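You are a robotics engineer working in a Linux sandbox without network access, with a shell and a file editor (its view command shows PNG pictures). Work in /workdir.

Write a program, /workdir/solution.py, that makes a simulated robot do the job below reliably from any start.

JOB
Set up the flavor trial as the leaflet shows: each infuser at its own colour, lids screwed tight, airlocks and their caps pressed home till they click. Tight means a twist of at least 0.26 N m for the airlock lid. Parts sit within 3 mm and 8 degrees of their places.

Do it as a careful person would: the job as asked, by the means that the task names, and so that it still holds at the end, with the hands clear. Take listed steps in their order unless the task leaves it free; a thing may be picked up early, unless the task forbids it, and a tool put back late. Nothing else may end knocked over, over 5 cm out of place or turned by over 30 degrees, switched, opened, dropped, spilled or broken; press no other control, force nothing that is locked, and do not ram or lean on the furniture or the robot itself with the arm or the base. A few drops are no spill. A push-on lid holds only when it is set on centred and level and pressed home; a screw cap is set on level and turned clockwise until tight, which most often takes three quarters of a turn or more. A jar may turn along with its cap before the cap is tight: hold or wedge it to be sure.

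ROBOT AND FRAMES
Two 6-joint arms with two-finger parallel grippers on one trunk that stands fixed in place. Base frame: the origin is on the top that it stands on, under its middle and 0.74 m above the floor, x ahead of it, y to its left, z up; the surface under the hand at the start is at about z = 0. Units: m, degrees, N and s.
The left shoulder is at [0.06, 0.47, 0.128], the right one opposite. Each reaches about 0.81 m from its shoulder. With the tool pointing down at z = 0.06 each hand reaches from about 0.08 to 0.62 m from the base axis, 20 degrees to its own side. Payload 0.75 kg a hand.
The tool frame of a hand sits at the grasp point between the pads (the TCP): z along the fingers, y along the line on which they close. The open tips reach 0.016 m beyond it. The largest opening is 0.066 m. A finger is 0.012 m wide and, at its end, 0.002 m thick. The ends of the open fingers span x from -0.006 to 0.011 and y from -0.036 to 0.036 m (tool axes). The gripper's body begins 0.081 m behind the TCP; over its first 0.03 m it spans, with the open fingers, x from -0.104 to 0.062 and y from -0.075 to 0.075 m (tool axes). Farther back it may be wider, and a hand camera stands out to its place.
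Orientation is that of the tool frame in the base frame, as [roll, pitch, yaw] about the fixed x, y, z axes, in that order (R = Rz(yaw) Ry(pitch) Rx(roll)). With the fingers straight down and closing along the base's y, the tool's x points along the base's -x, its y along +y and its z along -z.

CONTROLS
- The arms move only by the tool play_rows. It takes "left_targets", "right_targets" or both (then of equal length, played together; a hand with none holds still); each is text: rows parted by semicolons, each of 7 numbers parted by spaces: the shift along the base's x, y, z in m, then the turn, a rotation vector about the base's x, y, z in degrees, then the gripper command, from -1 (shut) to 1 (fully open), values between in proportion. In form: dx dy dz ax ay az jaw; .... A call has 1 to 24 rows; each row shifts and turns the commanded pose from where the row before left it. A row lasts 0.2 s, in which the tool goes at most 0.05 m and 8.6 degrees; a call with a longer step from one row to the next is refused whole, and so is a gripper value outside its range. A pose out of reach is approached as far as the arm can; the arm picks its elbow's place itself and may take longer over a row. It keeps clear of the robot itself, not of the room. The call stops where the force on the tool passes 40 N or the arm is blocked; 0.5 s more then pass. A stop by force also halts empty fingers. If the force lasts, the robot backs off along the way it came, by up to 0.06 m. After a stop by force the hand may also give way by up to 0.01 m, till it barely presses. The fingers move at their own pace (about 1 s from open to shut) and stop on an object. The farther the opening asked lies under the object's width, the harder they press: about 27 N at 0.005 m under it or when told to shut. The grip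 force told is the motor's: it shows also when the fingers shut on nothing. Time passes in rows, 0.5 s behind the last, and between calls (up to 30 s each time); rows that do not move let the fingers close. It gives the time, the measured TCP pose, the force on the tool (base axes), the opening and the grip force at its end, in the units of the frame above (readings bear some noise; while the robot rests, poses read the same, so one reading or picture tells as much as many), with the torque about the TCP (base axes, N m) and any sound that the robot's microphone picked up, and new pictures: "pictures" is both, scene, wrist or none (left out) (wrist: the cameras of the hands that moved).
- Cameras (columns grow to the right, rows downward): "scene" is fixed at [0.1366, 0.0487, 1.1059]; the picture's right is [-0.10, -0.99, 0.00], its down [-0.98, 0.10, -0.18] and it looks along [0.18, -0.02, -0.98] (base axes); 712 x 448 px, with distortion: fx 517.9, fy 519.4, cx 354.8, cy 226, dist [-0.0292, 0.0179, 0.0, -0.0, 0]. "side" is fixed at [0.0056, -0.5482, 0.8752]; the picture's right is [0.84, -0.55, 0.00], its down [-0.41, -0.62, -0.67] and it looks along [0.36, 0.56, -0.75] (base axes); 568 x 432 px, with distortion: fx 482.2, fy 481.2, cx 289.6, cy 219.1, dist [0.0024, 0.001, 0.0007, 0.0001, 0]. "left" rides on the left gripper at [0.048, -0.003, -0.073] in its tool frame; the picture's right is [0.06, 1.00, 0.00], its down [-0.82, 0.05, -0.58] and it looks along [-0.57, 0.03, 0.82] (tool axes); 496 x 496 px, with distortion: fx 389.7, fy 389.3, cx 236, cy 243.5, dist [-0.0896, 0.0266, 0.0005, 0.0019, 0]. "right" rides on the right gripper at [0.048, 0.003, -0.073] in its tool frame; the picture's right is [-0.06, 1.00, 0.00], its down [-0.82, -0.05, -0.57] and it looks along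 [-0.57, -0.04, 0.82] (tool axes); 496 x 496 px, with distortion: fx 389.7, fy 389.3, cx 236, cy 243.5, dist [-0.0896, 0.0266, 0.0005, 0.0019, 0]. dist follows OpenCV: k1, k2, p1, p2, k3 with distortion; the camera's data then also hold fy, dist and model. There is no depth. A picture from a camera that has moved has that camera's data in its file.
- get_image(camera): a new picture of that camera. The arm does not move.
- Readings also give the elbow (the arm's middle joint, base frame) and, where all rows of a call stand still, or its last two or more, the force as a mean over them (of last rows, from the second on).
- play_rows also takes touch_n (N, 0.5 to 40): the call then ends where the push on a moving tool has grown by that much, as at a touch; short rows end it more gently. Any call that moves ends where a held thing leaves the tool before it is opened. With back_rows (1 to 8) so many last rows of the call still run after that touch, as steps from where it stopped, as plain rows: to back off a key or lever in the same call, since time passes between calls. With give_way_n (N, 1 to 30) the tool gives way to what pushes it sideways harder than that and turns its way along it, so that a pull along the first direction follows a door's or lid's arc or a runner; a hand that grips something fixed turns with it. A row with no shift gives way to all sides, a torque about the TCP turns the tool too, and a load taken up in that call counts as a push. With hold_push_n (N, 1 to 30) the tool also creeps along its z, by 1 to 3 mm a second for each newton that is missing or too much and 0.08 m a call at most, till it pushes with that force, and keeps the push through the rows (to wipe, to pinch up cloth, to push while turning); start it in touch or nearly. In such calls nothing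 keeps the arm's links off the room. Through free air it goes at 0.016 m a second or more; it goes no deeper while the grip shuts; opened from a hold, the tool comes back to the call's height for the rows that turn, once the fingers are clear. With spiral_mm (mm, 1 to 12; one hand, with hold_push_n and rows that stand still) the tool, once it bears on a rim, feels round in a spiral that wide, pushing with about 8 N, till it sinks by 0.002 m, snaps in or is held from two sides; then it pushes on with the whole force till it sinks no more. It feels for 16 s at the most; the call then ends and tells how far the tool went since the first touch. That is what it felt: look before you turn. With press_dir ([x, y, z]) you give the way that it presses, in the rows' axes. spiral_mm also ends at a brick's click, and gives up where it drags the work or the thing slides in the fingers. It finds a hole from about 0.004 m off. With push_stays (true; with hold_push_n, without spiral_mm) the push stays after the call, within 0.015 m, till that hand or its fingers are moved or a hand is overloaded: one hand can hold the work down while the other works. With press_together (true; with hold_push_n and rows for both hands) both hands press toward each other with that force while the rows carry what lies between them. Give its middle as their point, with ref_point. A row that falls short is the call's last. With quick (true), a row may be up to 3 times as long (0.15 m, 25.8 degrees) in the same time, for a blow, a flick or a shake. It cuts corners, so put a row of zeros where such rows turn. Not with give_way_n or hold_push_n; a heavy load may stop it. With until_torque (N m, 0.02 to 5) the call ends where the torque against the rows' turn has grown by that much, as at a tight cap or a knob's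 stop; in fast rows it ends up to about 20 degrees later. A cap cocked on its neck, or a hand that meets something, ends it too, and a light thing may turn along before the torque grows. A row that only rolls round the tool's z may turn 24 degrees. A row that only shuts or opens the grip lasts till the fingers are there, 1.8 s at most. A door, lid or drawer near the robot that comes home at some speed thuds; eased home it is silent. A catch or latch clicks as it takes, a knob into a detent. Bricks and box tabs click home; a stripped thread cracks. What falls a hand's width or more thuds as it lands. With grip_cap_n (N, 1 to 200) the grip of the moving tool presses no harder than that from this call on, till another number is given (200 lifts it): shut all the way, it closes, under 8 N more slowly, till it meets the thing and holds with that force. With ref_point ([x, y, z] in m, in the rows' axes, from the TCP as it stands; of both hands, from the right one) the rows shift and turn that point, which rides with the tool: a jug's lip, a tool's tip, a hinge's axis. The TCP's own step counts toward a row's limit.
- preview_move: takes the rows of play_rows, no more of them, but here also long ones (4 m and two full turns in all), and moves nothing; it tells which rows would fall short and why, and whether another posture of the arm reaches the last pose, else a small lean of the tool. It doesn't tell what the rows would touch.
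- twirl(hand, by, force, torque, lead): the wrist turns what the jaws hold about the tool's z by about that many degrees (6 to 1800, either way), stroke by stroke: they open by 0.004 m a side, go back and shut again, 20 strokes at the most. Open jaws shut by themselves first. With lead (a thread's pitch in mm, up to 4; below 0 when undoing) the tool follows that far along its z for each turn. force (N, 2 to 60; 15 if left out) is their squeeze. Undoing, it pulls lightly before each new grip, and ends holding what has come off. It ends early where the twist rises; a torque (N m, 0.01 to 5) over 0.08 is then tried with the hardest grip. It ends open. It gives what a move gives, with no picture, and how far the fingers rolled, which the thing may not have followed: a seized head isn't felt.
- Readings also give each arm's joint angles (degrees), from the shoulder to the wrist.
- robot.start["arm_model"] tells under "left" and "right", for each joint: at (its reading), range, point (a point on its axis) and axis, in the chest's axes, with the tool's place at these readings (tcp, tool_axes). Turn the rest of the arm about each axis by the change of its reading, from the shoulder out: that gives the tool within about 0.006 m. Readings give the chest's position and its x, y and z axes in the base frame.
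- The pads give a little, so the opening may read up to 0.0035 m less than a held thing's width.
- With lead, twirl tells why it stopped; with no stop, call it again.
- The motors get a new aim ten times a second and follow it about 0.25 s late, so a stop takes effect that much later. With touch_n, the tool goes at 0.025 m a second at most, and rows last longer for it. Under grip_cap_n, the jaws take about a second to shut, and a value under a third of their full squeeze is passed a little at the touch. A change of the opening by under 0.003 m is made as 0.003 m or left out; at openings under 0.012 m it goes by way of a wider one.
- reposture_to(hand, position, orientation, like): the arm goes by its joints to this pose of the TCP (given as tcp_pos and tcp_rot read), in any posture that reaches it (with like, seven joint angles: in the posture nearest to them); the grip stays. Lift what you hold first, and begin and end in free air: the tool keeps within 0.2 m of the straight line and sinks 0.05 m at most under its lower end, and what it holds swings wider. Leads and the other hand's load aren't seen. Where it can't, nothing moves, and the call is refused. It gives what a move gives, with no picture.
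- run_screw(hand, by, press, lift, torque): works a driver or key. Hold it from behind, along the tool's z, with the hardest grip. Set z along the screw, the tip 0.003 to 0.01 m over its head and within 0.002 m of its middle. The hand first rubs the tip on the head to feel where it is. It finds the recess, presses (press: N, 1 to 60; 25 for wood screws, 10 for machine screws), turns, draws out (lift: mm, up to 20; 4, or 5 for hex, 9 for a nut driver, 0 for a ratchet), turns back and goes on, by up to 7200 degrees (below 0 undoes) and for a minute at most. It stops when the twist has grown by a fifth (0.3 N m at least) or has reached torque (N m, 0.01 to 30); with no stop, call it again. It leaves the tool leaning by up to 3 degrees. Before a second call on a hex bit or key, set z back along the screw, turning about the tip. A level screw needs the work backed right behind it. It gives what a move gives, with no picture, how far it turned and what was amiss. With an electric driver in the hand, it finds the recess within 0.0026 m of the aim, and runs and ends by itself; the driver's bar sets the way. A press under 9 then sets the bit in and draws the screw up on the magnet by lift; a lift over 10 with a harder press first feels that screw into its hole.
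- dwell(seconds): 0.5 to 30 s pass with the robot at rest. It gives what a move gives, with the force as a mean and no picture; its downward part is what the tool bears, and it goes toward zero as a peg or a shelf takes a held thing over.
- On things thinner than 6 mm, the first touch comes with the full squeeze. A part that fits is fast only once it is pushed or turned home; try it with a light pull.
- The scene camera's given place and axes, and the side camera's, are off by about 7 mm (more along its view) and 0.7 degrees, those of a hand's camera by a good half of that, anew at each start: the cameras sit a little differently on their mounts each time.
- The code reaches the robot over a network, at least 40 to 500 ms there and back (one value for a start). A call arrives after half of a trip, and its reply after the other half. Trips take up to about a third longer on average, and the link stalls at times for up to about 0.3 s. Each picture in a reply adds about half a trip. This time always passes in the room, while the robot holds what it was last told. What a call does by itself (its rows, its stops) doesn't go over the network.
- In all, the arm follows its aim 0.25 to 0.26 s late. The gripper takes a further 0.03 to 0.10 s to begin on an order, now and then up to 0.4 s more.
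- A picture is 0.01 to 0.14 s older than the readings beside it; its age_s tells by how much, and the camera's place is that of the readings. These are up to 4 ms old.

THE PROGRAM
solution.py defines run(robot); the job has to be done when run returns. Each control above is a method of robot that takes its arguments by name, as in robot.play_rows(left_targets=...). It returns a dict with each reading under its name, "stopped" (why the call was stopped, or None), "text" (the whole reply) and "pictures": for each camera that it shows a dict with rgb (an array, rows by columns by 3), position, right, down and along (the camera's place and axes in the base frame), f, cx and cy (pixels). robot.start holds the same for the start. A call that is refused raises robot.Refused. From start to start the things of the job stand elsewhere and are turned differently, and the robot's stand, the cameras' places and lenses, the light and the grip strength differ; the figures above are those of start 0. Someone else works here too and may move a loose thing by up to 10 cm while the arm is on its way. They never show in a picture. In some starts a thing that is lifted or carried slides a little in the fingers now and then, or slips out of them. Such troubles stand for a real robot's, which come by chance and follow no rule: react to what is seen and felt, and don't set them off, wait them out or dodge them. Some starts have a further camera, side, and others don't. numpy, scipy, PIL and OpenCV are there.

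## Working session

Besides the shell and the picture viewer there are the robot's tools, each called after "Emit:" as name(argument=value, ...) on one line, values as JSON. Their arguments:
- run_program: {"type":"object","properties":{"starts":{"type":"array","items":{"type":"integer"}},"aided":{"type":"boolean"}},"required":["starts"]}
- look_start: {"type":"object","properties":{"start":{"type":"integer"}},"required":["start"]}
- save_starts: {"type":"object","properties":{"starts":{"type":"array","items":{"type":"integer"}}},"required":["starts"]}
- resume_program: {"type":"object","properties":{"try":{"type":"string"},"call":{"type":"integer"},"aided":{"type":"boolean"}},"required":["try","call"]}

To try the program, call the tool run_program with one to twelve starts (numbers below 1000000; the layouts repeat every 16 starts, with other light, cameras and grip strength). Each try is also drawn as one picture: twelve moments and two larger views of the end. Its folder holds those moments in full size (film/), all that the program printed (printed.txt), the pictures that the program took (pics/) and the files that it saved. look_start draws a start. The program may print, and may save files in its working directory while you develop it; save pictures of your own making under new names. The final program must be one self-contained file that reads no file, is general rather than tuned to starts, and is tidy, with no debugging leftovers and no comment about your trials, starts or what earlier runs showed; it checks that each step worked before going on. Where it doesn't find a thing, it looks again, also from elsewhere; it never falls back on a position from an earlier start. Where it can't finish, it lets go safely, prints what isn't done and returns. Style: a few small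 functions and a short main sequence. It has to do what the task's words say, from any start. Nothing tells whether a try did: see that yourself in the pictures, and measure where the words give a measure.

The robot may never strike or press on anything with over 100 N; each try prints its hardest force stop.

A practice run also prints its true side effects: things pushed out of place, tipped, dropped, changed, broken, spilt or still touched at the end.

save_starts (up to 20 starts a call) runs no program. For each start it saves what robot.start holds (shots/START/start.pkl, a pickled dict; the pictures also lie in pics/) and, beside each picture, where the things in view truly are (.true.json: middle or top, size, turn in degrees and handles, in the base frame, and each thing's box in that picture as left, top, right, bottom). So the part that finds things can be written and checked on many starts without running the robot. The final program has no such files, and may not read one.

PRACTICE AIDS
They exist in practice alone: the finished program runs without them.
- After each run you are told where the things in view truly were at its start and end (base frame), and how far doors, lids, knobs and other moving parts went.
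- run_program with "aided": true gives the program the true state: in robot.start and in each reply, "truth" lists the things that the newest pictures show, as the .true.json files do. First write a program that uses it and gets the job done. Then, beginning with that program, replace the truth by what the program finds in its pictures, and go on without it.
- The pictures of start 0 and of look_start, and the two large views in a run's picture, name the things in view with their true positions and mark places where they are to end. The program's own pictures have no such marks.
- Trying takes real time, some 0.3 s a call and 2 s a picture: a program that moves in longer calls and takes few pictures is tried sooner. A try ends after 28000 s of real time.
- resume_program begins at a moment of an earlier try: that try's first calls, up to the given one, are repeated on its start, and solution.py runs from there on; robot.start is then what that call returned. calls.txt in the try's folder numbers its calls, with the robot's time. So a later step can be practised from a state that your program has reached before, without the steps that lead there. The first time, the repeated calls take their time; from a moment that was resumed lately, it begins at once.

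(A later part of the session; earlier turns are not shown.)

View /workdir/v/a.png

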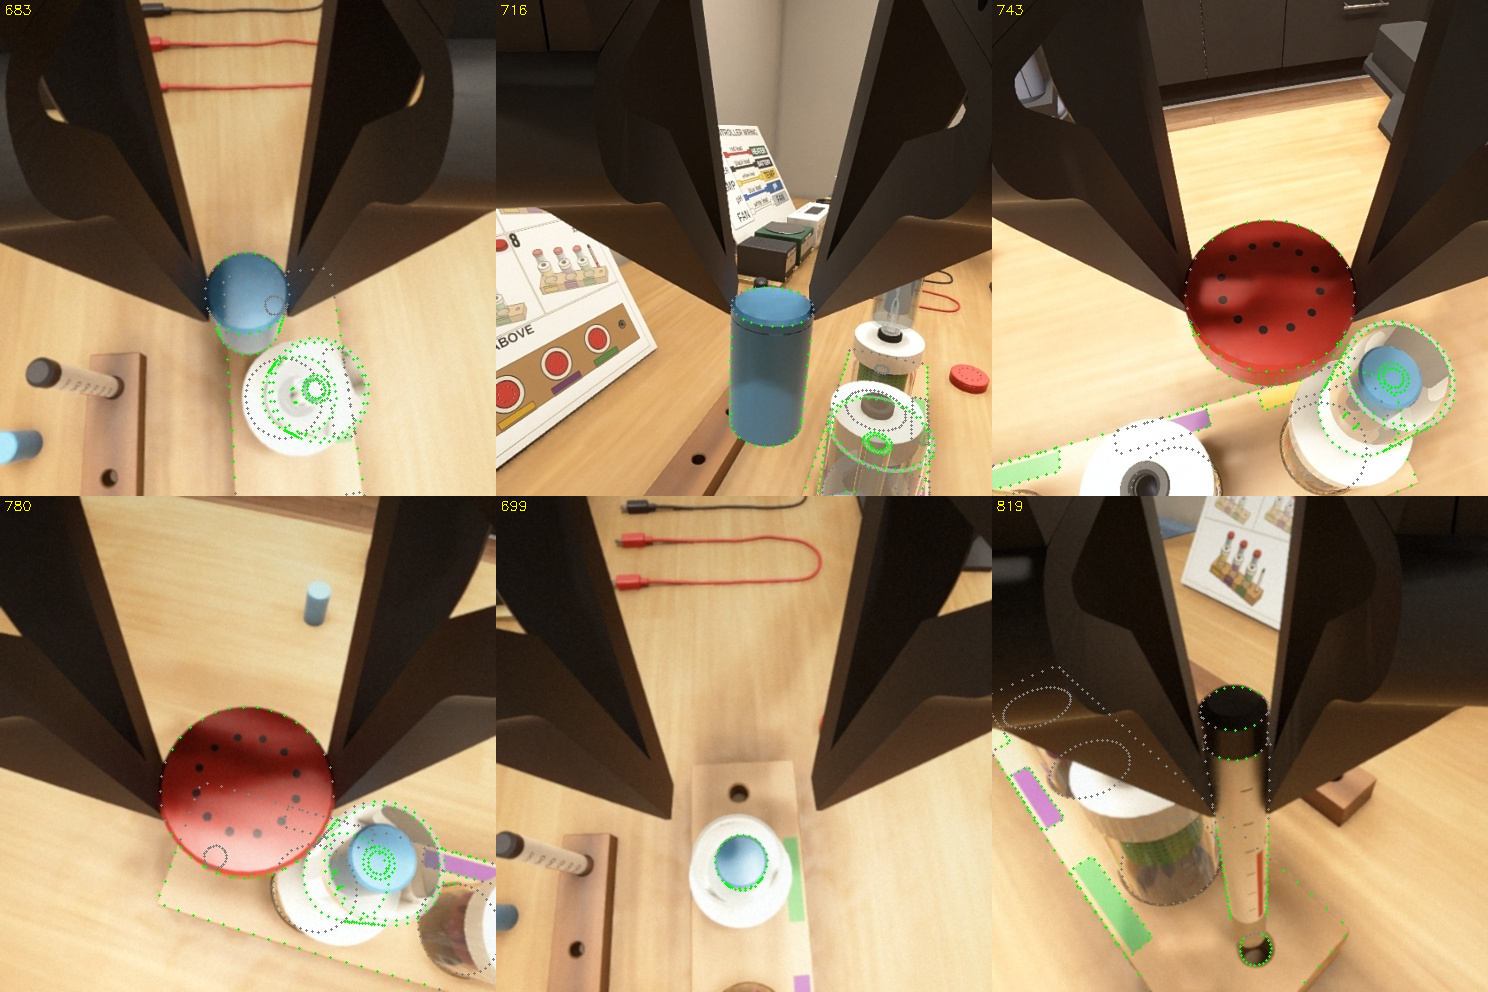

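```bash
cd /workdir && ls && wc -l src/* && cat src/00_head.py src/10_arm.py src/15_shapes.py src/17_parts.py
```

```text
__pycache__
build.sh
dev
jc.py
mont.py
old
ov.py
pics
pm.py
runs
shots
solution.py
src
start0
v
   87 src/00_head.py
  164 src/10_arm.py
   41 src/15_shapes.py
   97 src/17_parts.py
  112 src/20_sight.py
   89 src/30_survey.py
  142 src/33_bench.py
   70 src/35_calib.py
  124 src/45_plan.py
  233 src/50_skills.py
   54 src/90_main.py
 1213 total
"""Sets up the flavor trial in the leaflet's order: jars, infusers, lids, airlock bodies, bells, caps, thermometer.

Poses are 4 x 4 matrices, lengths metres, angles radians. A part's own frame has its origin in the middle of its foot
and z up its axis.
"""
from copy import copy
from dataclasses import dataclass
from itertools import permutations, product

import cv2
import numpy as np
from numpy.linalg import inv
from scipy.optimize import least_squares
from scipy.spatial import cKDTree
from scipy.spatial.transform import Rotation

MM, DEG = 0.001, np.pi / 180
UP = np.array([0.0, 0.0, 1.0])


class Mishap(Exception):
    """A step did not work out."""


# ---------------------------------------------------------------- geometry

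def norm(v):
    return np.linalg.norm(v, axis=-1)


def unit(v):
    return v / np.maximum(norm(v), 1e-12)[..., None]


def shift(x=0.0, y=0.0, z=0.0):
    return np.array([[1, 0, 0, x], [0, 1, 0, y], [0, 0, 1, z], [0, 0, 0, 1.0]])


def pitch(a):
    c, s = np.cos(a), np.sin(a)
    return np.array([[c, 0, s, 0], [0, 1, 0, 0], [-s, 0, c, 0], [0, 0, 0, 1]])


def spin(a):
    c, s = np.cos(a), np.sin(a)
    return np.array([[c, -s, 0, 0], [s, c, 0, 0], [0, 0, 1, 0], [0, 0, 0, 1]])


def motion(twist, pivot=np.zeros(3)):
    """The pose (or poses) that a shift and a rotation vector about the pivot lead to."""
    pose = np.zeros(twist.shape[:-1] + (4, 4))
    pose[..., :3, :3] = turn = Rotation.from_rotvec(twist[..., 3:]).as_matrix()
    pose[..., :3, 3] = twist[..., :3] + pivot - turn @ pivot
    pose[..., 3, 3] = 1
    return pose


def twist_of(pose):
    return np.r_[pose[:3, 3], Rotation.from_matrix(pose[:3, :3]).as_rotvec()]


def apply(pose, points):
    return np.asarray(points) @ pose[..., :3, :3].swapaxes(-1, -2) + (pose[..., None, :3, 3] if pose.ndim > 2 else pose[:3, 3])


def bearing(v):
    return np.arctan2(v[..., 1], v[..., 0])


def apart(a, b):
    """The level distance between two poses."""
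    return norm(a[:2, 3] - b[:2, 3])


def angle_between(a, b):
    return np.arccos(np.clip((np.sum(a[:3, :3] * b[:3, :3]) - 1) / 2, -1, 1))


def excess(value, easy, step):
    return (np.maximum(value - easy, 0) / step)**2


def spread(*values):
    """Six uncertainties given in mm and degrees."""
    return np.array(values) * np.repeat([MM, DEG], 3)


# ---------------------------------------------------------------- arms

ELBOW, FOREARM, HAND = np.array([0.0595, 0.0, 0.3]), 0.3, 0.2
LOWEST, HIGHEST = DEG * np.array([[-172, -100, 5, -172, -102, -172], [172, 68, 170, 172, 122, 172]])
FRICTION_BAND = DEG * np.array([0.3, 0.55, 0.5, 0.14, 0.1, 0.2])
STIFFNESS = np.array([200, 230, 240, 80, 80, 80])
WIDEST, PAD = 0.066, 0.003
CAMERA = shift(0.048, 0, -0.073) @ pitch(-35 * DEG)


def box(x0, x1, y, z0, z1):
    """Balls (x, y, z, radius) that fill a box."""
    return [(*p, 0.005) for p in product(*(np.linspace(a, b, int((b - a) / 0.024) + 2) for a, b in ((x0, x1), (-y, y), (z0, z1))))]


BULK = np.array(box(-0.027, 0.027, 0.075, -0.11, -0.06) + box(0.03, 0.062, 0.02, -0.1, -0.066) + box(-0.12, -0.03, 0.03, -0.13, -0.081)
                + [(0, 0, z, 0.045) for z in (-0.14, -0.18, -0.22)])
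FINGER = np.array([(x, y, z, 0) for z in np.linspace(0.015, -0.057, 10) for y in (0, 0.0086 - 0.44 * z) for x in
                   np.linspace(np.interp(z, [-0.057, 0.015], [-0.03, -0.0025]), np.interp(z, [-0.055, -0.04, 0.015], [0.028, 0.017, 0.008]), 3)])


def finger_outlines(opening):
    """The corners of what each finger hides from the hand's camera, in the tool frame."""
    corners = np.array([(-0.003, 0, 0.015), (0.009, 0, 0.015), (-0.014, 0, -0.05), (0.022, 0.014, -0.04), (0, 0.06, -0.04)]) + [0, opening / 2, 0]
    return np.array([corners, corners * [1, -1, 1]])


def leaning(heading, tilt=0.0):
    """The tool pointing down, leant by tilt toward the heading, which is also the way that its camera looks."""
    return spin(heading) @ pitch(np.pi - tilt)


class Arm:
    """One arm. Its joint readings are off by constant angles (offset), and so is the seat of its camera (mount)."""

    def __init__(self, robot, name):
        self.robot, self.name = robot, name
        self.sign = -1 if name == "left" else 1
        self.shoulder = np.add(robot.start["arm_model"][name]["point"][1], robot.start["chest position"])
        self.offset, self.slack, self.opening, self.heard = np.zeros(6), np.zeros(6), WIDEST, ""
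        self.held, self.grasp, self.parked = None, None, False
        self.read(robot.start)
        self.aim, self.command = self.q, self.pose
        self.mount = inv(self.pose) @ View(robot.start["pictures"][name]).pose

    def links(self, q):
        """The poses of elbow and tool."""
        s = self.sign
        elbow = shift(*self.shoulder) @ spin(s * q[0]) @ pitch(q[1]) @ shift(*ELBOW) @ pitch(q[2])
        return elbow, elbow @ shift(z=FOREARM) @ spin(s * q[3]) @ pitch(q[4]) @ spin(s * q[5]) @ shift(z=HAND)

    def forward(self, q):
        return self.links(q)[1]

    def span(self, pose):
        return norm(pose[:3, 3] - HAND * pose[:3, 2] - self.shoulder)

    def inverse(self, pose):
        s, upper, kink = self.sign, norm(ELBOW), np.arctan2(ELBOW[0], ELBOW[2])
        wrist, span = pose[:3, 3] - HAND * pose[:3, 2] - self.shoulder, np.clip(self.span(pose), 0.05, 0.6057)
        lift = np.arctan2(norm(wrist[:2]), wrist[2]) - kink - np.arccos((upper**2 + span**2 - FOREARM**2) / (2 * upper * span))
        bend = np.pi + kink - np.arccos((upper**2 + FOREARM**2 - span**2) / (2 * upper * FOREARM))
        m = (spin(bearing(wrist)) @ pitch(lift + bend)).T @ pose
        return np.array([s * bearing(wrist), lift, bend, s * bearing(m[:, 2]), np.arccos(np.clip(m[2, 2], -1, 1)),
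                         s * np.arctan2(m[2, 1], -m[2, 0])])

    def strain(self, pose):
        """What it costs to work at a pose: nothing while the joints are far from their limits."""
        q, span = self.inverse(pose), self.span(pose)
        limits = np.maximum(LOWEST - q, q - HIGHEST)
        if span > 0.598 or limits.max() > 0 or q[4] < 12 * DEG:
            return np.inf
        return (excess(limits, -12 * DEG, 5 * DEG).sum() + excess(span, 0.565, 0.018) + excess(-span, -0.26, 0.03)
                + excess(-q[4], -30 * DEG, 10 * DEG) + excess(abs(q[3]), 20 * DEG, 70 * DEG))

    def balls(self, pose, opening, load=None):
        """Middles and radii of balls that stand for forearm and hand, and for a load given by its outline in the tool frame."""
        finger = FINGER + [0, opening / 2, 0, 0]
        balls = np.vstack([BULK, finger, finger * [1, -1, 1, 1], np.zeros((0, 4)) if load is None else np.c_[load, 0 * load[:, 0]]])
        forearm = np.linspace(self.links(self.inverse(pose))[0][:3, 3], pose[:3, 3] - HAND * pose[:3, 2], 7)
        return np.vstack([apply(pose, balls[:, :3]), forearm]), np.r_[balls[:, 3], [0.045] * 7]

    def raised(self, pose, level):
        """The pose lifted to a level, and drawn in toward the shoulder where it would be out of reach there."""
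        pose = shift(z=max(level - pose[2, 3], 0)) @ pose
        wrist = pose[:3, 3] - HAND * pose[:3, 2] - self.shoulder
        return shift(*wrist[:2] * min(np.sqrt(0.597**2 - wrist[2]**2) / norm(wrist[:2]) - 1, 0)) @ pose

    def leaning_on(self, force):
        """How far the joints have to be led beyond their place to bear on something with a force."""
        return np.array([(self.forward(self.q + e) - self.pose)[:3, 3] @ force for e in 1e-5 * np.eye(6)]) / 1e-5 / STIFFNESS

    def read(self, reply):
        self.reply = reply
        turn = Rotation.from_euler("xyz", reply[self.name + "_tcp_rot"], degrees=True).as_rotvec()
        self.q = self.inverse(motion(np.r_[reply[self.name + "_tcp_pos"], turn])) + self.offset
        self.pose = self.forward(self.q)
        self.width = reply[self.name + "_grip_width"]

    def play(self, path, **stops):
        """Leads the joints through the path, allowing for their friction. Gives the reason if the robot stopped short."""
        q, rows, lead = self.aim, [], self.inverse(self.command) - self.aim - self.slack
        for goal in path:
            self.slack += (np.sign(goal - q) * FRICTION_BAND - self.slack) * np.minimum(abs(goal - q) / (0.3 * DEG), 1)
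            q, before, self.command = goal, self.command, self.forward(goal + self.slack + lead)
            step = np.r_[(self.command - before)[:3, 3], twist_of(self.command @ inv(before))[3:] / DEG]
            n = int(max(norm(step[:3]) / 0.049, norm(step[3:]) / 8.5)) + 1
            rows += [" ".join(f"{v:.6f}" for v in [*step / n, 2 * self.opening / WIDEST - 1])] * n
        self.heard, self.parked = "", False
        for k in range(0, len(rows), 24):
            self.read(self.robot.play_rows(**{self.name + "_targets": ";".join(rows[k:k + 24])}, **stops))
            self.heard += " ".join(line for line in self.reply["text"].splitlines() if line.startswith("heard"))
            if self.reply["stopped"]:
                self.aim, self.command, self.slack = self.q, self.forward(self.q - self.offset), np.zeros(6)
                return self.reply["stopped"]
        self.aim = q

    def anchor(self):
        """Sends the arm to the pose that it was led to, so that the robot's commanded pose is known exactly."""
        turn = Rotation.from_matrix(self.command[:3, :3]).as_euler("xyz", degrees=True)
        self.read(self.robot.reposture_to(hand=self.name, position=self.command[:3, 3].tolist(), orientation=turn.tolist(),
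                                          like=self.reply[self.name + "_joint angles"]))
        self.aim = self.q

    def go(self, path):
        if self.play(path):
            raise Mishap(f"the {self.name} arm was stopped: {self.reply['stopped']}")

    def line(self, pose, step=0.03, start=None):
        """The joint path that takes the tool straight to a pose."""
        start = self.forward(self.aim) if start is None else start
        way = twist_of(inv(start) @ pose)
        n = int(max(norm(way[:3]) / step, norm(way[3:]) / 0.12)) + 1
        return [self.inverse(start @ motion(way * k / n)) for k in range(1, n + 1)]

    def swing(self, q, start=None):
        """The joint path that turns all joints evenly."""
        start = self.aim if start is None else start
        n = int((abs(q - start) / [0.07, 0.07, 0.07, 0.12, 0.12, 0.13]).max()) + 1
        return [start + (q - start) * k / n for k in range(1, n + 1)]

    def settle(self, pose, within=0.7 * MM, tries=4):
        """Corrects what the soft joints leave, coming in from the side from which the tool will go on down."""
        goal = self.inverse(pose)
        back = goal - np.where(self.inverse(shift(z=-0.015) @ pose) - goal < -1e-3, -1, 1) * 0.35 * DEG
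        for k in range(tries):
            self.aim = self.q if k < 2 else (self.q + goal) / 2
            self.go([back, back, (back + goal) / 2, goal])
            if norm((self.pose - pose)[:3, 3] * [1, 1, 0.4]) < within:
                break

    def grip(self, opening):
        self.opening = min(opening, WIDEST)
        self.play([self.aim])

    def view(self, picture=None):
        """A picture of the hand's camera, with the fingers marked as hiding what lies behind them."""
        picture = picture or self.robot.get_image(camera=self.name)["pictures"][self.name]
        view = View(picture, self.pose @ self.mount)
        for finger in finger_outlines(self.width):
            view.hide(finger, self.pose)
        return view


# ---------------------------------------------------------------- shapes and their edges

def ring(radius, z, x=0.0, y=0.0):
    a = np.linspace(0, 2 * np.pi, int(16 + 1000 * radius), endpoint=False)
    c, s = np.cos(a), np.sin(a)
    return np.c_[x + radius * c, y + radius * s, z + 0 * a, -s, c, 0 * a]


def stroke(a, b, step=0.004):
    a, b = np.array(a), np.array(b)
    n = int(norm(b - a) / step) + 1
    return np.c_[a + (b - a) * (np.arange(n)[:, None] + 0.5) / n, np.tile(unit(b - a), (n, 1))]


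def rectangle(x0, x1, y0, y1, z, step=0.006):
    corners = [(x0, y0, z), (x1, y0, z), (x1, y1, z), (x0, y1, z)]
    return np.vstack([stroke(corners[k - 1], corners[k], step) for k in range(4)])


def turned_edges(walls, rings, eye, glass=False):
    """Points and directions of the edges that a stack of cylinders (radius, from, to) shows to an eye."""
    edges = [ring(*r) for r in rings]
    for radius, z0, z1 in walls:
        graze = np.arccos(min(radius / norm(eye[:2]), 1))
        for a in bearing(eye) + np.array([-graze, graze]) if graze else ():
            x, y = radius * np.cos(a), radius * np.sin(a)
            edges.append(stroke((x, y, z0), (x, y, z1)))
    edges = np.vstack(edges)
    rays = edges[:, None, :3] + unit(eye - edges[:, None, :3]) * np.geomspace(0.001, 0.08, 16)[:, None]
    hidden = np.zeros(len(edges), bool)
    for radius, z0, z1 in () if glass else walls:
        hidden |= ((norm(rays[..., :2]) < radius - 0.0003) & (rays[..., 2] > z0) & (rays[..., 2] < z1)).any(1)
    return edges[~hidden]


def finger_edges(eye=None):
    """The outline that the open fingers show to the hand's camera, in the tool frame."""
    corners = np.array([[-0.0109, 0.033, -0.0355], [-0.0023, 0.033, 0.0145], [0.008, 0.033, 0.0145], [0.0144, 0.0389, -0.0105]])
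    return np.vstack([stroke(a * side, b * side, 0.0015) for side in ([1, 1, 1], [1, -1, 1]) for a, b in zip(corners, corners[1:])])


# ---------------------------------------------------------------- the things of the job

@dataclass(frozen=True)
class Block:
    """The holder or the rack."""
    name: str
    half: tuple
    height: float
    holes: tuple           # radius, height, x, y
    tags: tuple = ()       # x from, x to, y from, y to
    radius: float = 0.0
    least: float = 0.3

    def edges(self, eye=None):
        x, y = self.half
        return np.vstack([rectangle(-x, x, -y, y, self.height, 0.01), *(ring(*hole) for hole in self.holes),
                          *(rectangle(*tag, self.height) for tag in self.tags)])

    def outline(self):
        x, y = self.half
        return np.array(list(product((-x, x), (-y, y), (0, self.height))))


@dataclass(frozen=True)
class Kind:
    """A kind of round part."""
    name: str
    walls: tuple           # cylinders: radius, from, to
    rings: tuple           # round edges: radius, height
    hold: float            # the height at which the pads take it,
    depth: float           # and how far beyond the TCP that lies
    entry: float           # the height of its foot over the table when it meets its place,
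    release: float         # when it is let go,
    seat: float            # and when it is home
    least: float = 0.4     # the poorest match of edges that counts as seeing it
    glass: bool = False
    half: tuple = (0.0, 0.0)

    @property
    def radius(self):
        return max(wall[0] for wall in self.walls)

    @property
    def height(self):
        return max(edge[1] for edge in self.rings)

    def edges(self, eye):
        return turned_edges(self.walls, self.rings, eye, self.glass)

    def outline(self):
        rings = [*self.rings, *((r, z) for r, *ends in self.walls for z in ends)]
        return np.vstack([ring(*r)[::3, :3] for r in rings])


SLOTS = [(-0.1184, 0.0042), (-0.0231, 0.0042), (0.0722, 0.0042), (0.1393, 0.0042)]
WELL = 3
HOLDER = Block("holder", (0.165, 0.042), 0.034, tuple((0.027 if k < WELL else 0.0073, 0.0324, *xy) for k, xy in enumerate(SLOTS)),
               tuple((x - 0.0301, x + 0.0301, -0.0416, -0.0278) for x, _ in SLOTS[:WELL]))
RACK = Block("rack", (0.1145, 0.0185), 0.022, ())

JAR = Kind("jar", ((0.0263, 0.008, 0.075),), ((0.0212, 0.0955), (0.0241, 0.0955)),
           hold=0.076, depth=0.004, entry=0.034, release=0.008, seat=0.008, least=0.3, glass=True)
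INFUSER = Kind("infuser", ((0.0195, 0, 0.044), (0.0239, 0.044, 0.047)), ((0.0195, 0), (0.0239, 0.044), (0.0239, 0.047), (0.0172, 0.047)),
               hold=0.0455, depth=0.009, entry=0.1035, release=0.070, seat=0.0595)
LID = Kind("lid", ((0.0282, 0, 0.0172), (0.0098, 0.0172, 0.022)), ((0.0282, 0), (0.0282, 0.0172), (0.0098, 0.0172), (0.0098, 0.022), (0.0066, 0.022)),
           hold=0.0115, depth=0.009, entry=0.1065, release=0.098, seat=0.092)
BODY = Kind("airlock body", ((0.018, 0.025, 0.078), (0.0035, 0.001, 0.013)), ((0.018, 0.025), (0.018, 0.078), (0.0166, 0.078), (0.005, 0.072), (0.0034, 0.072)),
            hold=0.056, depth=0.007, entry=0.114, release=0.1, seat=0.097, least=0.2, glass=True)
BELL = Kind("airlock bell", ((0.0103, 0, 0.0375),), ((0.0103, 0), (0.0103, 0.0375)),
            hold=0.033, depth=0.012, entry=0.175, release=0.15, seat=0.135)
CAP = Kind("airlock cap", ((0.021, 0, 0.0113),), ((0.0213, 0), (0.0207, 0.0113)),
           hold=0.009, depth=0.01, entry=0.175, release=0.168, seat=0.167)
THERMOMETER = Kind("thermometer", ((0.007, 0.02, 0.118), (0.0065, 0.118, 0.126)), ((0.0065, 0.118), (0.0065, 0.126)),
                   hold=0.105, depth=0.003, entry=0.034, release=0.008, seat=0.008, least=0.25)
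ORDER = (JAR, INFUSER, LID, BODY, BELL, CAP, THERMOMETER)
GOES_ON = {INFUSER: JAR, LID: INFUSER, BODY: LID, BELL: BODY, CAP: BODY}
FLAVOURS = ("yellow", "purple", "green")


@dataclass(eq=False)
class Thing:
    kind: Kind
    look: str
    pose: np.ndarray = None
    slot: int = None
    done: bool = False

    def middle(self):
        return self.pose @ shift(z=self.kind.height / 2)


def lying(kind, pose, lean=0.0):
    """A part on its side with its middle over a pose on the table, its top toward x and raised by lean."""
    rise = max(kind.radius, kind.height / 2 * np.sin(lean) + 0.003)
    return pose @ shift(z=rise) @ pitch(np.pi / 2 - lean) @ shift(z=-kind.height / 2)
```

```bash
cd /workdir && cat src/20_sight.py src/30_survey.py
```

```text
# ---------------------------------------------------------------- pictures

class View:
    """A picture together with the pose of its camera."""

    def __init__(self, picture, pose=None):
        self.rgb, self.picture = picture["rgb"], picture
        axes = Rotation.from_matrix(np.array([picture[k] for k in ("right", "down", "along")]).T).as_rotvec()
        self.pose = motion(np.r_[picture["position"], axes]) if pose is None else pose
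        self.open = np.pad(np.ones(np.subtract(self.rgb.shape[:2], 8), np.uint8), 4)
        self.tone = cv2.GaussianBlur(np.log(self.rgb.astype(np.float32) + 40), (0, 0), 1.0)
        gx, gy = (cv2.Sobel(self.tone, -1, k, 1 - k) / 8 for k in (1, 0))
        xx, xy, yy = (gx * gx).sum(2), (gx * gy).sum(2), (gy * gy).sum(2)
        self.faint = max(2.5 * np.sqrt(np.median(xx + yy)), 0.01)
        level = self.faint**2 + 0.5 * (xx + yy + cv2.dilate(xx + yy, np.ones((3, 3))))
        self.grain, self.blurred = np.dstack([(xx - yy) / level, 2 * xy / level]).astype(np.float32), {}

    def project(self, points, pose=np.eye(4)):
        p, (k1, k2, p1, p2, k3) = self.picture, self.picture["dist"]
        c = apply((inv(self.pose) @ pose).astype(np.float32), np.asarray(points, np.float32))
        x, y = (c[..., k] / np.maximum(c[..., 2], 1e-3) for k in (0, 1))
        r = np.minimum(x * x + y * y, 1.5)
        gain = 1 + r * (k1 + r * (k2 + r * k3))
        return np.stack([p["f"] * (x * gain + 2 * p1 * x * y + p2 * (r + 2 * x * x)) + p["cx"],
                         p["fy"] * (y * gain + 2 * p2 * x * y + p1 * (r + 2 * y * y)) + p["cy"]], -1)

    def without(self, things, margin=9):
        """The same picture, with these things marked as hiding what lies behind them."""
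        view = copy(self)
        view.open = self.open.copy()
        for thing in things:
            view.hide(thing.kind.outline(), thing.pose, margin)
        return view

    def hide(self, points, pose, margin=9):
        if apply(inv(self.pose) @ pose, points)[:, 2].min() < 0.01:
            return
        hull = cv2.convexHull(self.project(points, pose).clip(-3000, 3000).astype(np.int32))
        cv2.fillConvexPoly(self.open, hull, 0)
        cv2.polylines(self.open, [hull], True, 0, margin)

    def lay(self, edges, pose):
        """Where edges fall in the picture, their normals there, and which of them are in open sight."""
        uv = self.project(edges[:, :3], pose)
        along = unit(self.project(edges[:, :3] + MM * edges[:, 3:], pose) - uv)
        return uv, along[:, ::-1] * [1, -1], sample(self.open, uv[None])[0] > 0

    def nearest_edge(self, uv, normal, reach):
        """How far along each normal the next edge in the picture lies, and how clear it is (0 to 1)."""
        steps = np.arange(-reach - 1, reach + 1.1, 0.5)
        profile = sample(self.tone, uv[:, None] + normal[:, None] * steps[:, None])
        slope, steps = norm(profile[:, 2:] - profile[:, :-2]), steps[2:-2]
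        before, here, after = slope[:, :-2], slope[:, 1:-1], slope[:, 2:]
        clear = here**2 / (here**2 + self.faint**2) * (here >= np.maximum(before, after))
        at = np.arange(len(uv)), (clear * np.exp(-(steps / reach)**2)).argmax(1)
        fine = 0.25 * (after - before)[at] / np.maximum((2 * here - before - after)[at], 1e-6)
        return steps[at[1]] + fine.clip(-0.5, 0.5), clear[at]

    def agreement(self, uv, normal, blur):
        """How well the picture's edges run along those at uv."""
        if blur not in self.blurred:
            self.blurred[blur] = cv2.GaussianBlur(self.grain, (0, 0), blur) * np.float32(max(1, blur / 1.2))
        double = np.c_[normal[:, 0]**2 - normal[:, 1]**2, 2 * normal[:, 0] * normal[:, 1]].astype(np.float32)
        return np.einsum("knc,nc->kn", sample(self.blurred[blur], uv), double) * sample(self.open, uv)


def sample(image, uv):
    return cv2.remap(image, uv.astype(np.float32), None, cv2.INTER_LINEAR)


@dataclass
class Fit:
    pose: np.ndarray
    match: float
    seen: float
    information: np.ndarray
    pivot: np.ndarray


def fit(view, edges_for, pose, sigma, pivot=np.zeros(3), draws=4000):
    """Moves a shape, within about sigma of its pose, till its edges lie on those of the picture."""
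    def placed(x):
        return pose @ motion(x * sigma, pivot)

    def laid(x):
        edges = edges_for((inv(placed(x)) @ view.pose)[:3, 3])
        return edges[:, :3], *view.lay(edges, placed(x))

    rng, x = np.random.default_rng(0), np.zeros(6)
    points, uv, normal, seen = laid(x)
    pixels = np.median(norm(view.project(points, placed(np.eye(6))) - uv), 1) + 1e-6
    cloud = np.vstack([x, rng.uniform(-2.5, 2.5, (draws, 6))])
    for blur in np.geomspace(np.clip(np.sort(pixels)[-2] / 8, 1.5, 5), 1.0, 5) if draws else ():
        score = view.agreement(view.project(points, placed(cloud)), normal, blur).mean(1) - 0.004 * (cloud**2).sum(1)
        best = cloud[np.argsort(-score)[:30]]
        cloud = np.vstack([best, np.repeat(best, 30, 0) + rng.normal(size=(900, 6)) * np.minimum(blur / pixels, 0.6)])
        x = best[0]
        points, uv, normal, seen = laid(x)
    for reach in (5, 4, 3, 2, 2):
        off, clear = view.nearest_edge(uv, normal, reach)
        slopes = ((view.project(points, placed(x + 0.05 * np.eye(6))) - uv) * normal).sum(2).T / 0.05
        step = np.zeros(6)
        for _ in range(4):
            weight = 0.5 * seen * clear / (1 + (3 * (off - slopes @ step) / reach)**2)
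            information = slopes.T @ (slopes * weight[:, None])
            step = np.linalg.solve(information + np.eye(6), slopes.T @ (weight * off) - x)
        x = x + step
        points, uv, normal, seen = laid(x)
    match = view.agreement(uv[None], normal, 0.6).sum() / max(seen.sum(), 12)
    return Fit(placed(x), match, seen.mean(), information / np.outer(sigma, sigma), shift(*-pivot))


# ---------------------------------------------------------------- finding things on the table

CELL = 0.002
TABLE = np.stack(np.meshgrid(np.arange(-0.04, 0.72, CELL), np.arange(-0.56, 0.56, CELL), [0.0], indexing="ij"), -1)[:, :, 0]
HUES = {"red": (0.24, -0.19, -0.02), "purple": (0.05, -0.6, -0.2), "yellow": (0, 0.35, -0.04), "green": (-0.5, 0.12, -0.15),
        "blue": (-0.35, -0.35, 0), "white": (-0.17, -0.24, 0.05), "brown": (0, -0.1, -0.1)}


def colour_of(rgb):
    """Red over green, green over blue and brightness, as logarithms: differences of these ignore exposure and cast."""
    r, g, b = np.moveaxis(np.log(np.float32(rgb) + 8), -1, 0)
    return np.stack([r - g, g - b, 0.35 * (r + g + b) / 3], -1)


def from_above(view, z):
    """The picture laid flat on the level z: its difference from the bare table, and where it shows that level."""
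    uv = view.project(TABLE, shift(z=z))
    colour, seen = colour_of(sample(view.rgb, uv)), sample(view.open, uv) > 0
    middle = seen & (norm(TABLE - [0.3, 0, 0]) < 0.4)
    wood = np.median(colour[middle], 0) if middle.any() else 0
    for tolerance in (0.14, 0.07, 0.05):
        bare = np.float32(seen & (norm((colour - wood) * [1, 1, 0.6]) < tolerance))[..., None] + np.full(3, 1e-4, np.float32)
        wood = cv2.blur(bare * np.where(bare > 0.5, colour, wood), (61, 61)) / cv2.blur(bare, (61, 61))
    return (colour - wood) * seen[..., None], seen


def clutter_in(tint):
    """Where things larger than any part stand: the leaflet, the robot's own feet, other people's gear."""
    foreign = cv2.morphologyEx(np.uint8(norm(tint) > 0.14), cv2.MORPH_CLOSE, np.ones((3, 3)))
    cv2.drawContours(foreign, cv2.findContours(foreign, cv2.RETR_EXTERNAL, cv2.CHAIN_APPROX_SIMPLE)[0], -1, 1, -1)
    return cv2.morphologyEx(foreign, cv2.MORPH_OPEN, np.ones((33, 33)))


def signs_of(look, tint):
    """How much (0 to 1) each spot has the named look."""
    if look == "dark line":
        return (cv2.morphologyEx(tint[..., 2], cv2.MORPH_BLACKHAT, np.ones((5, 5))) / 0.1 - 0.3).clip(0, 1)
    if look == "edges":
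        return (norm(cv2.morphologyEx(tint, cv2.MORPH_GRADIENT, np.ones((2, 2)))) / 0.06 - 0.4).clip(0, 1)
    hue = np.array(HUES[look])
    return ((unit(tint) @ unit(hue) - 0.75) / 0.15).clip(0, 1) * ((norm(tint) / norm(hue) - 0.3) / 0.25).clip(0, 1)


def band(inner, outer):
    return lambda x, y: (np.hypot(x, y) >= inner) & (np.hypot(x, y) < outer)


# For each kind: the level at which it shows best, its shape there, and the turns in degrees that it may have.
FOOTPRINTS = {
    HOLDER: (0.034, lambda x, y: cKDTree(HOLDER.edges()[:, :2]).query(np.stack([x, y], -1))[0] < 0.0035, range(0, 360, 4)),
    RACK: (0.02, lambda x, y: (abs(x) < RACK.half[0]) & (abs(y) < RACK.half[1]), range(0, 180, 3)),
    LID: (0.015, band(0.011, 0.028), [0]),
    CAP: (0.009, band(0, 0.021), [0]),
    INFUSER: (0.04, band(0.012, 0.024), [0]),
    BODY: (0.018, lambda x, y: (abs(x) < 0.039) & (abs(y) < np.where(x > -0.016, 0.018, 0.005)), range(0, 360, 10)),
    BELL: (0.022, band(0, 0.0115), [0]),
    JAR: (0.095, band(0.021, 0.0255), [0])}


def spot(view, thing, misses=()):
    """Where on the table a picture looks most like the thing, and how much. Places that were searched in vain count less."""
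    level, inside, turns = FOOTPRINTS[thing.kind]
    tint, seen = from_above(view, level)
    blind = cv2.dilate(clutter_in(tint), np.ones((5, 5))) | ~seen
    signs = np.float32(signs_of(thing.look, tint) * (1 - blind))
    n = int(np.hypot(thing.kind.half[0], 0.04) / CELL) + 6
    grid = CELL * np.stack(np.meshgrid(np.arange(-n, n + 1), np.arange(-n, n + 1), [0], indexing="ij"), -1)[:, :, 0]
    doubt, best = sum(0.2 * (norm(TABLE[..., :2] - miss[:2, 3]) < 0.025) for miss in misses), (-np.inf, None)
    for turn in DEG * np.array(turns):
        shape = inside(*np.moveaxis(apply(spin(-turn), grid), -1, 0)[:2]).astype(np.float32)
        rim = cv2.dilate(shape, np.ones((9, 9))) - cv2.dilate(shape, np.ones((3, 3)))
        score = (cv2.filter2D(signs, -1, shape / shape.sum(), borderType=cv2.BORDER_CONSTANT)
                 - cv2.filter2D(np.maximum(signs, blind / np.float32(2)), -1, rim / rim.sum()) - doubt)
        if score.max() > best[0]:
            best = score.max(), shift(*TABLE.reshape(-1, 3)[score.argmax()]) @ spin(turn)
    return best[0], lying(BODY, best[1]) if thing.kind is BODY else best[1]


def read_tags(view, holder):
    """The colours of the tags, pocket by pocket."""
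    def colour(x, y):
        line = stroke((x - 0.02, y, HOLDER.height), (x + 0.02, y, HOLDER.height))[:, :3]
        return np.median(colour_of(sample(view.rgb, view.project(line, holder)[None])[0]), 0)[:2]

    wood = np.median([colour(x, 0.0365) for x, _ in SLOTS[:WELL]], 0)
    tints = [unit(colour(x, -0.0347) - wood) for x, _ in SLOTS[:WELL]]
    return max(permutations(FLAVOURS), key=lambda hues: sum(t @ unit(np.array(HUES[h][:2])) for t, h in zip(tints, hues)))
```

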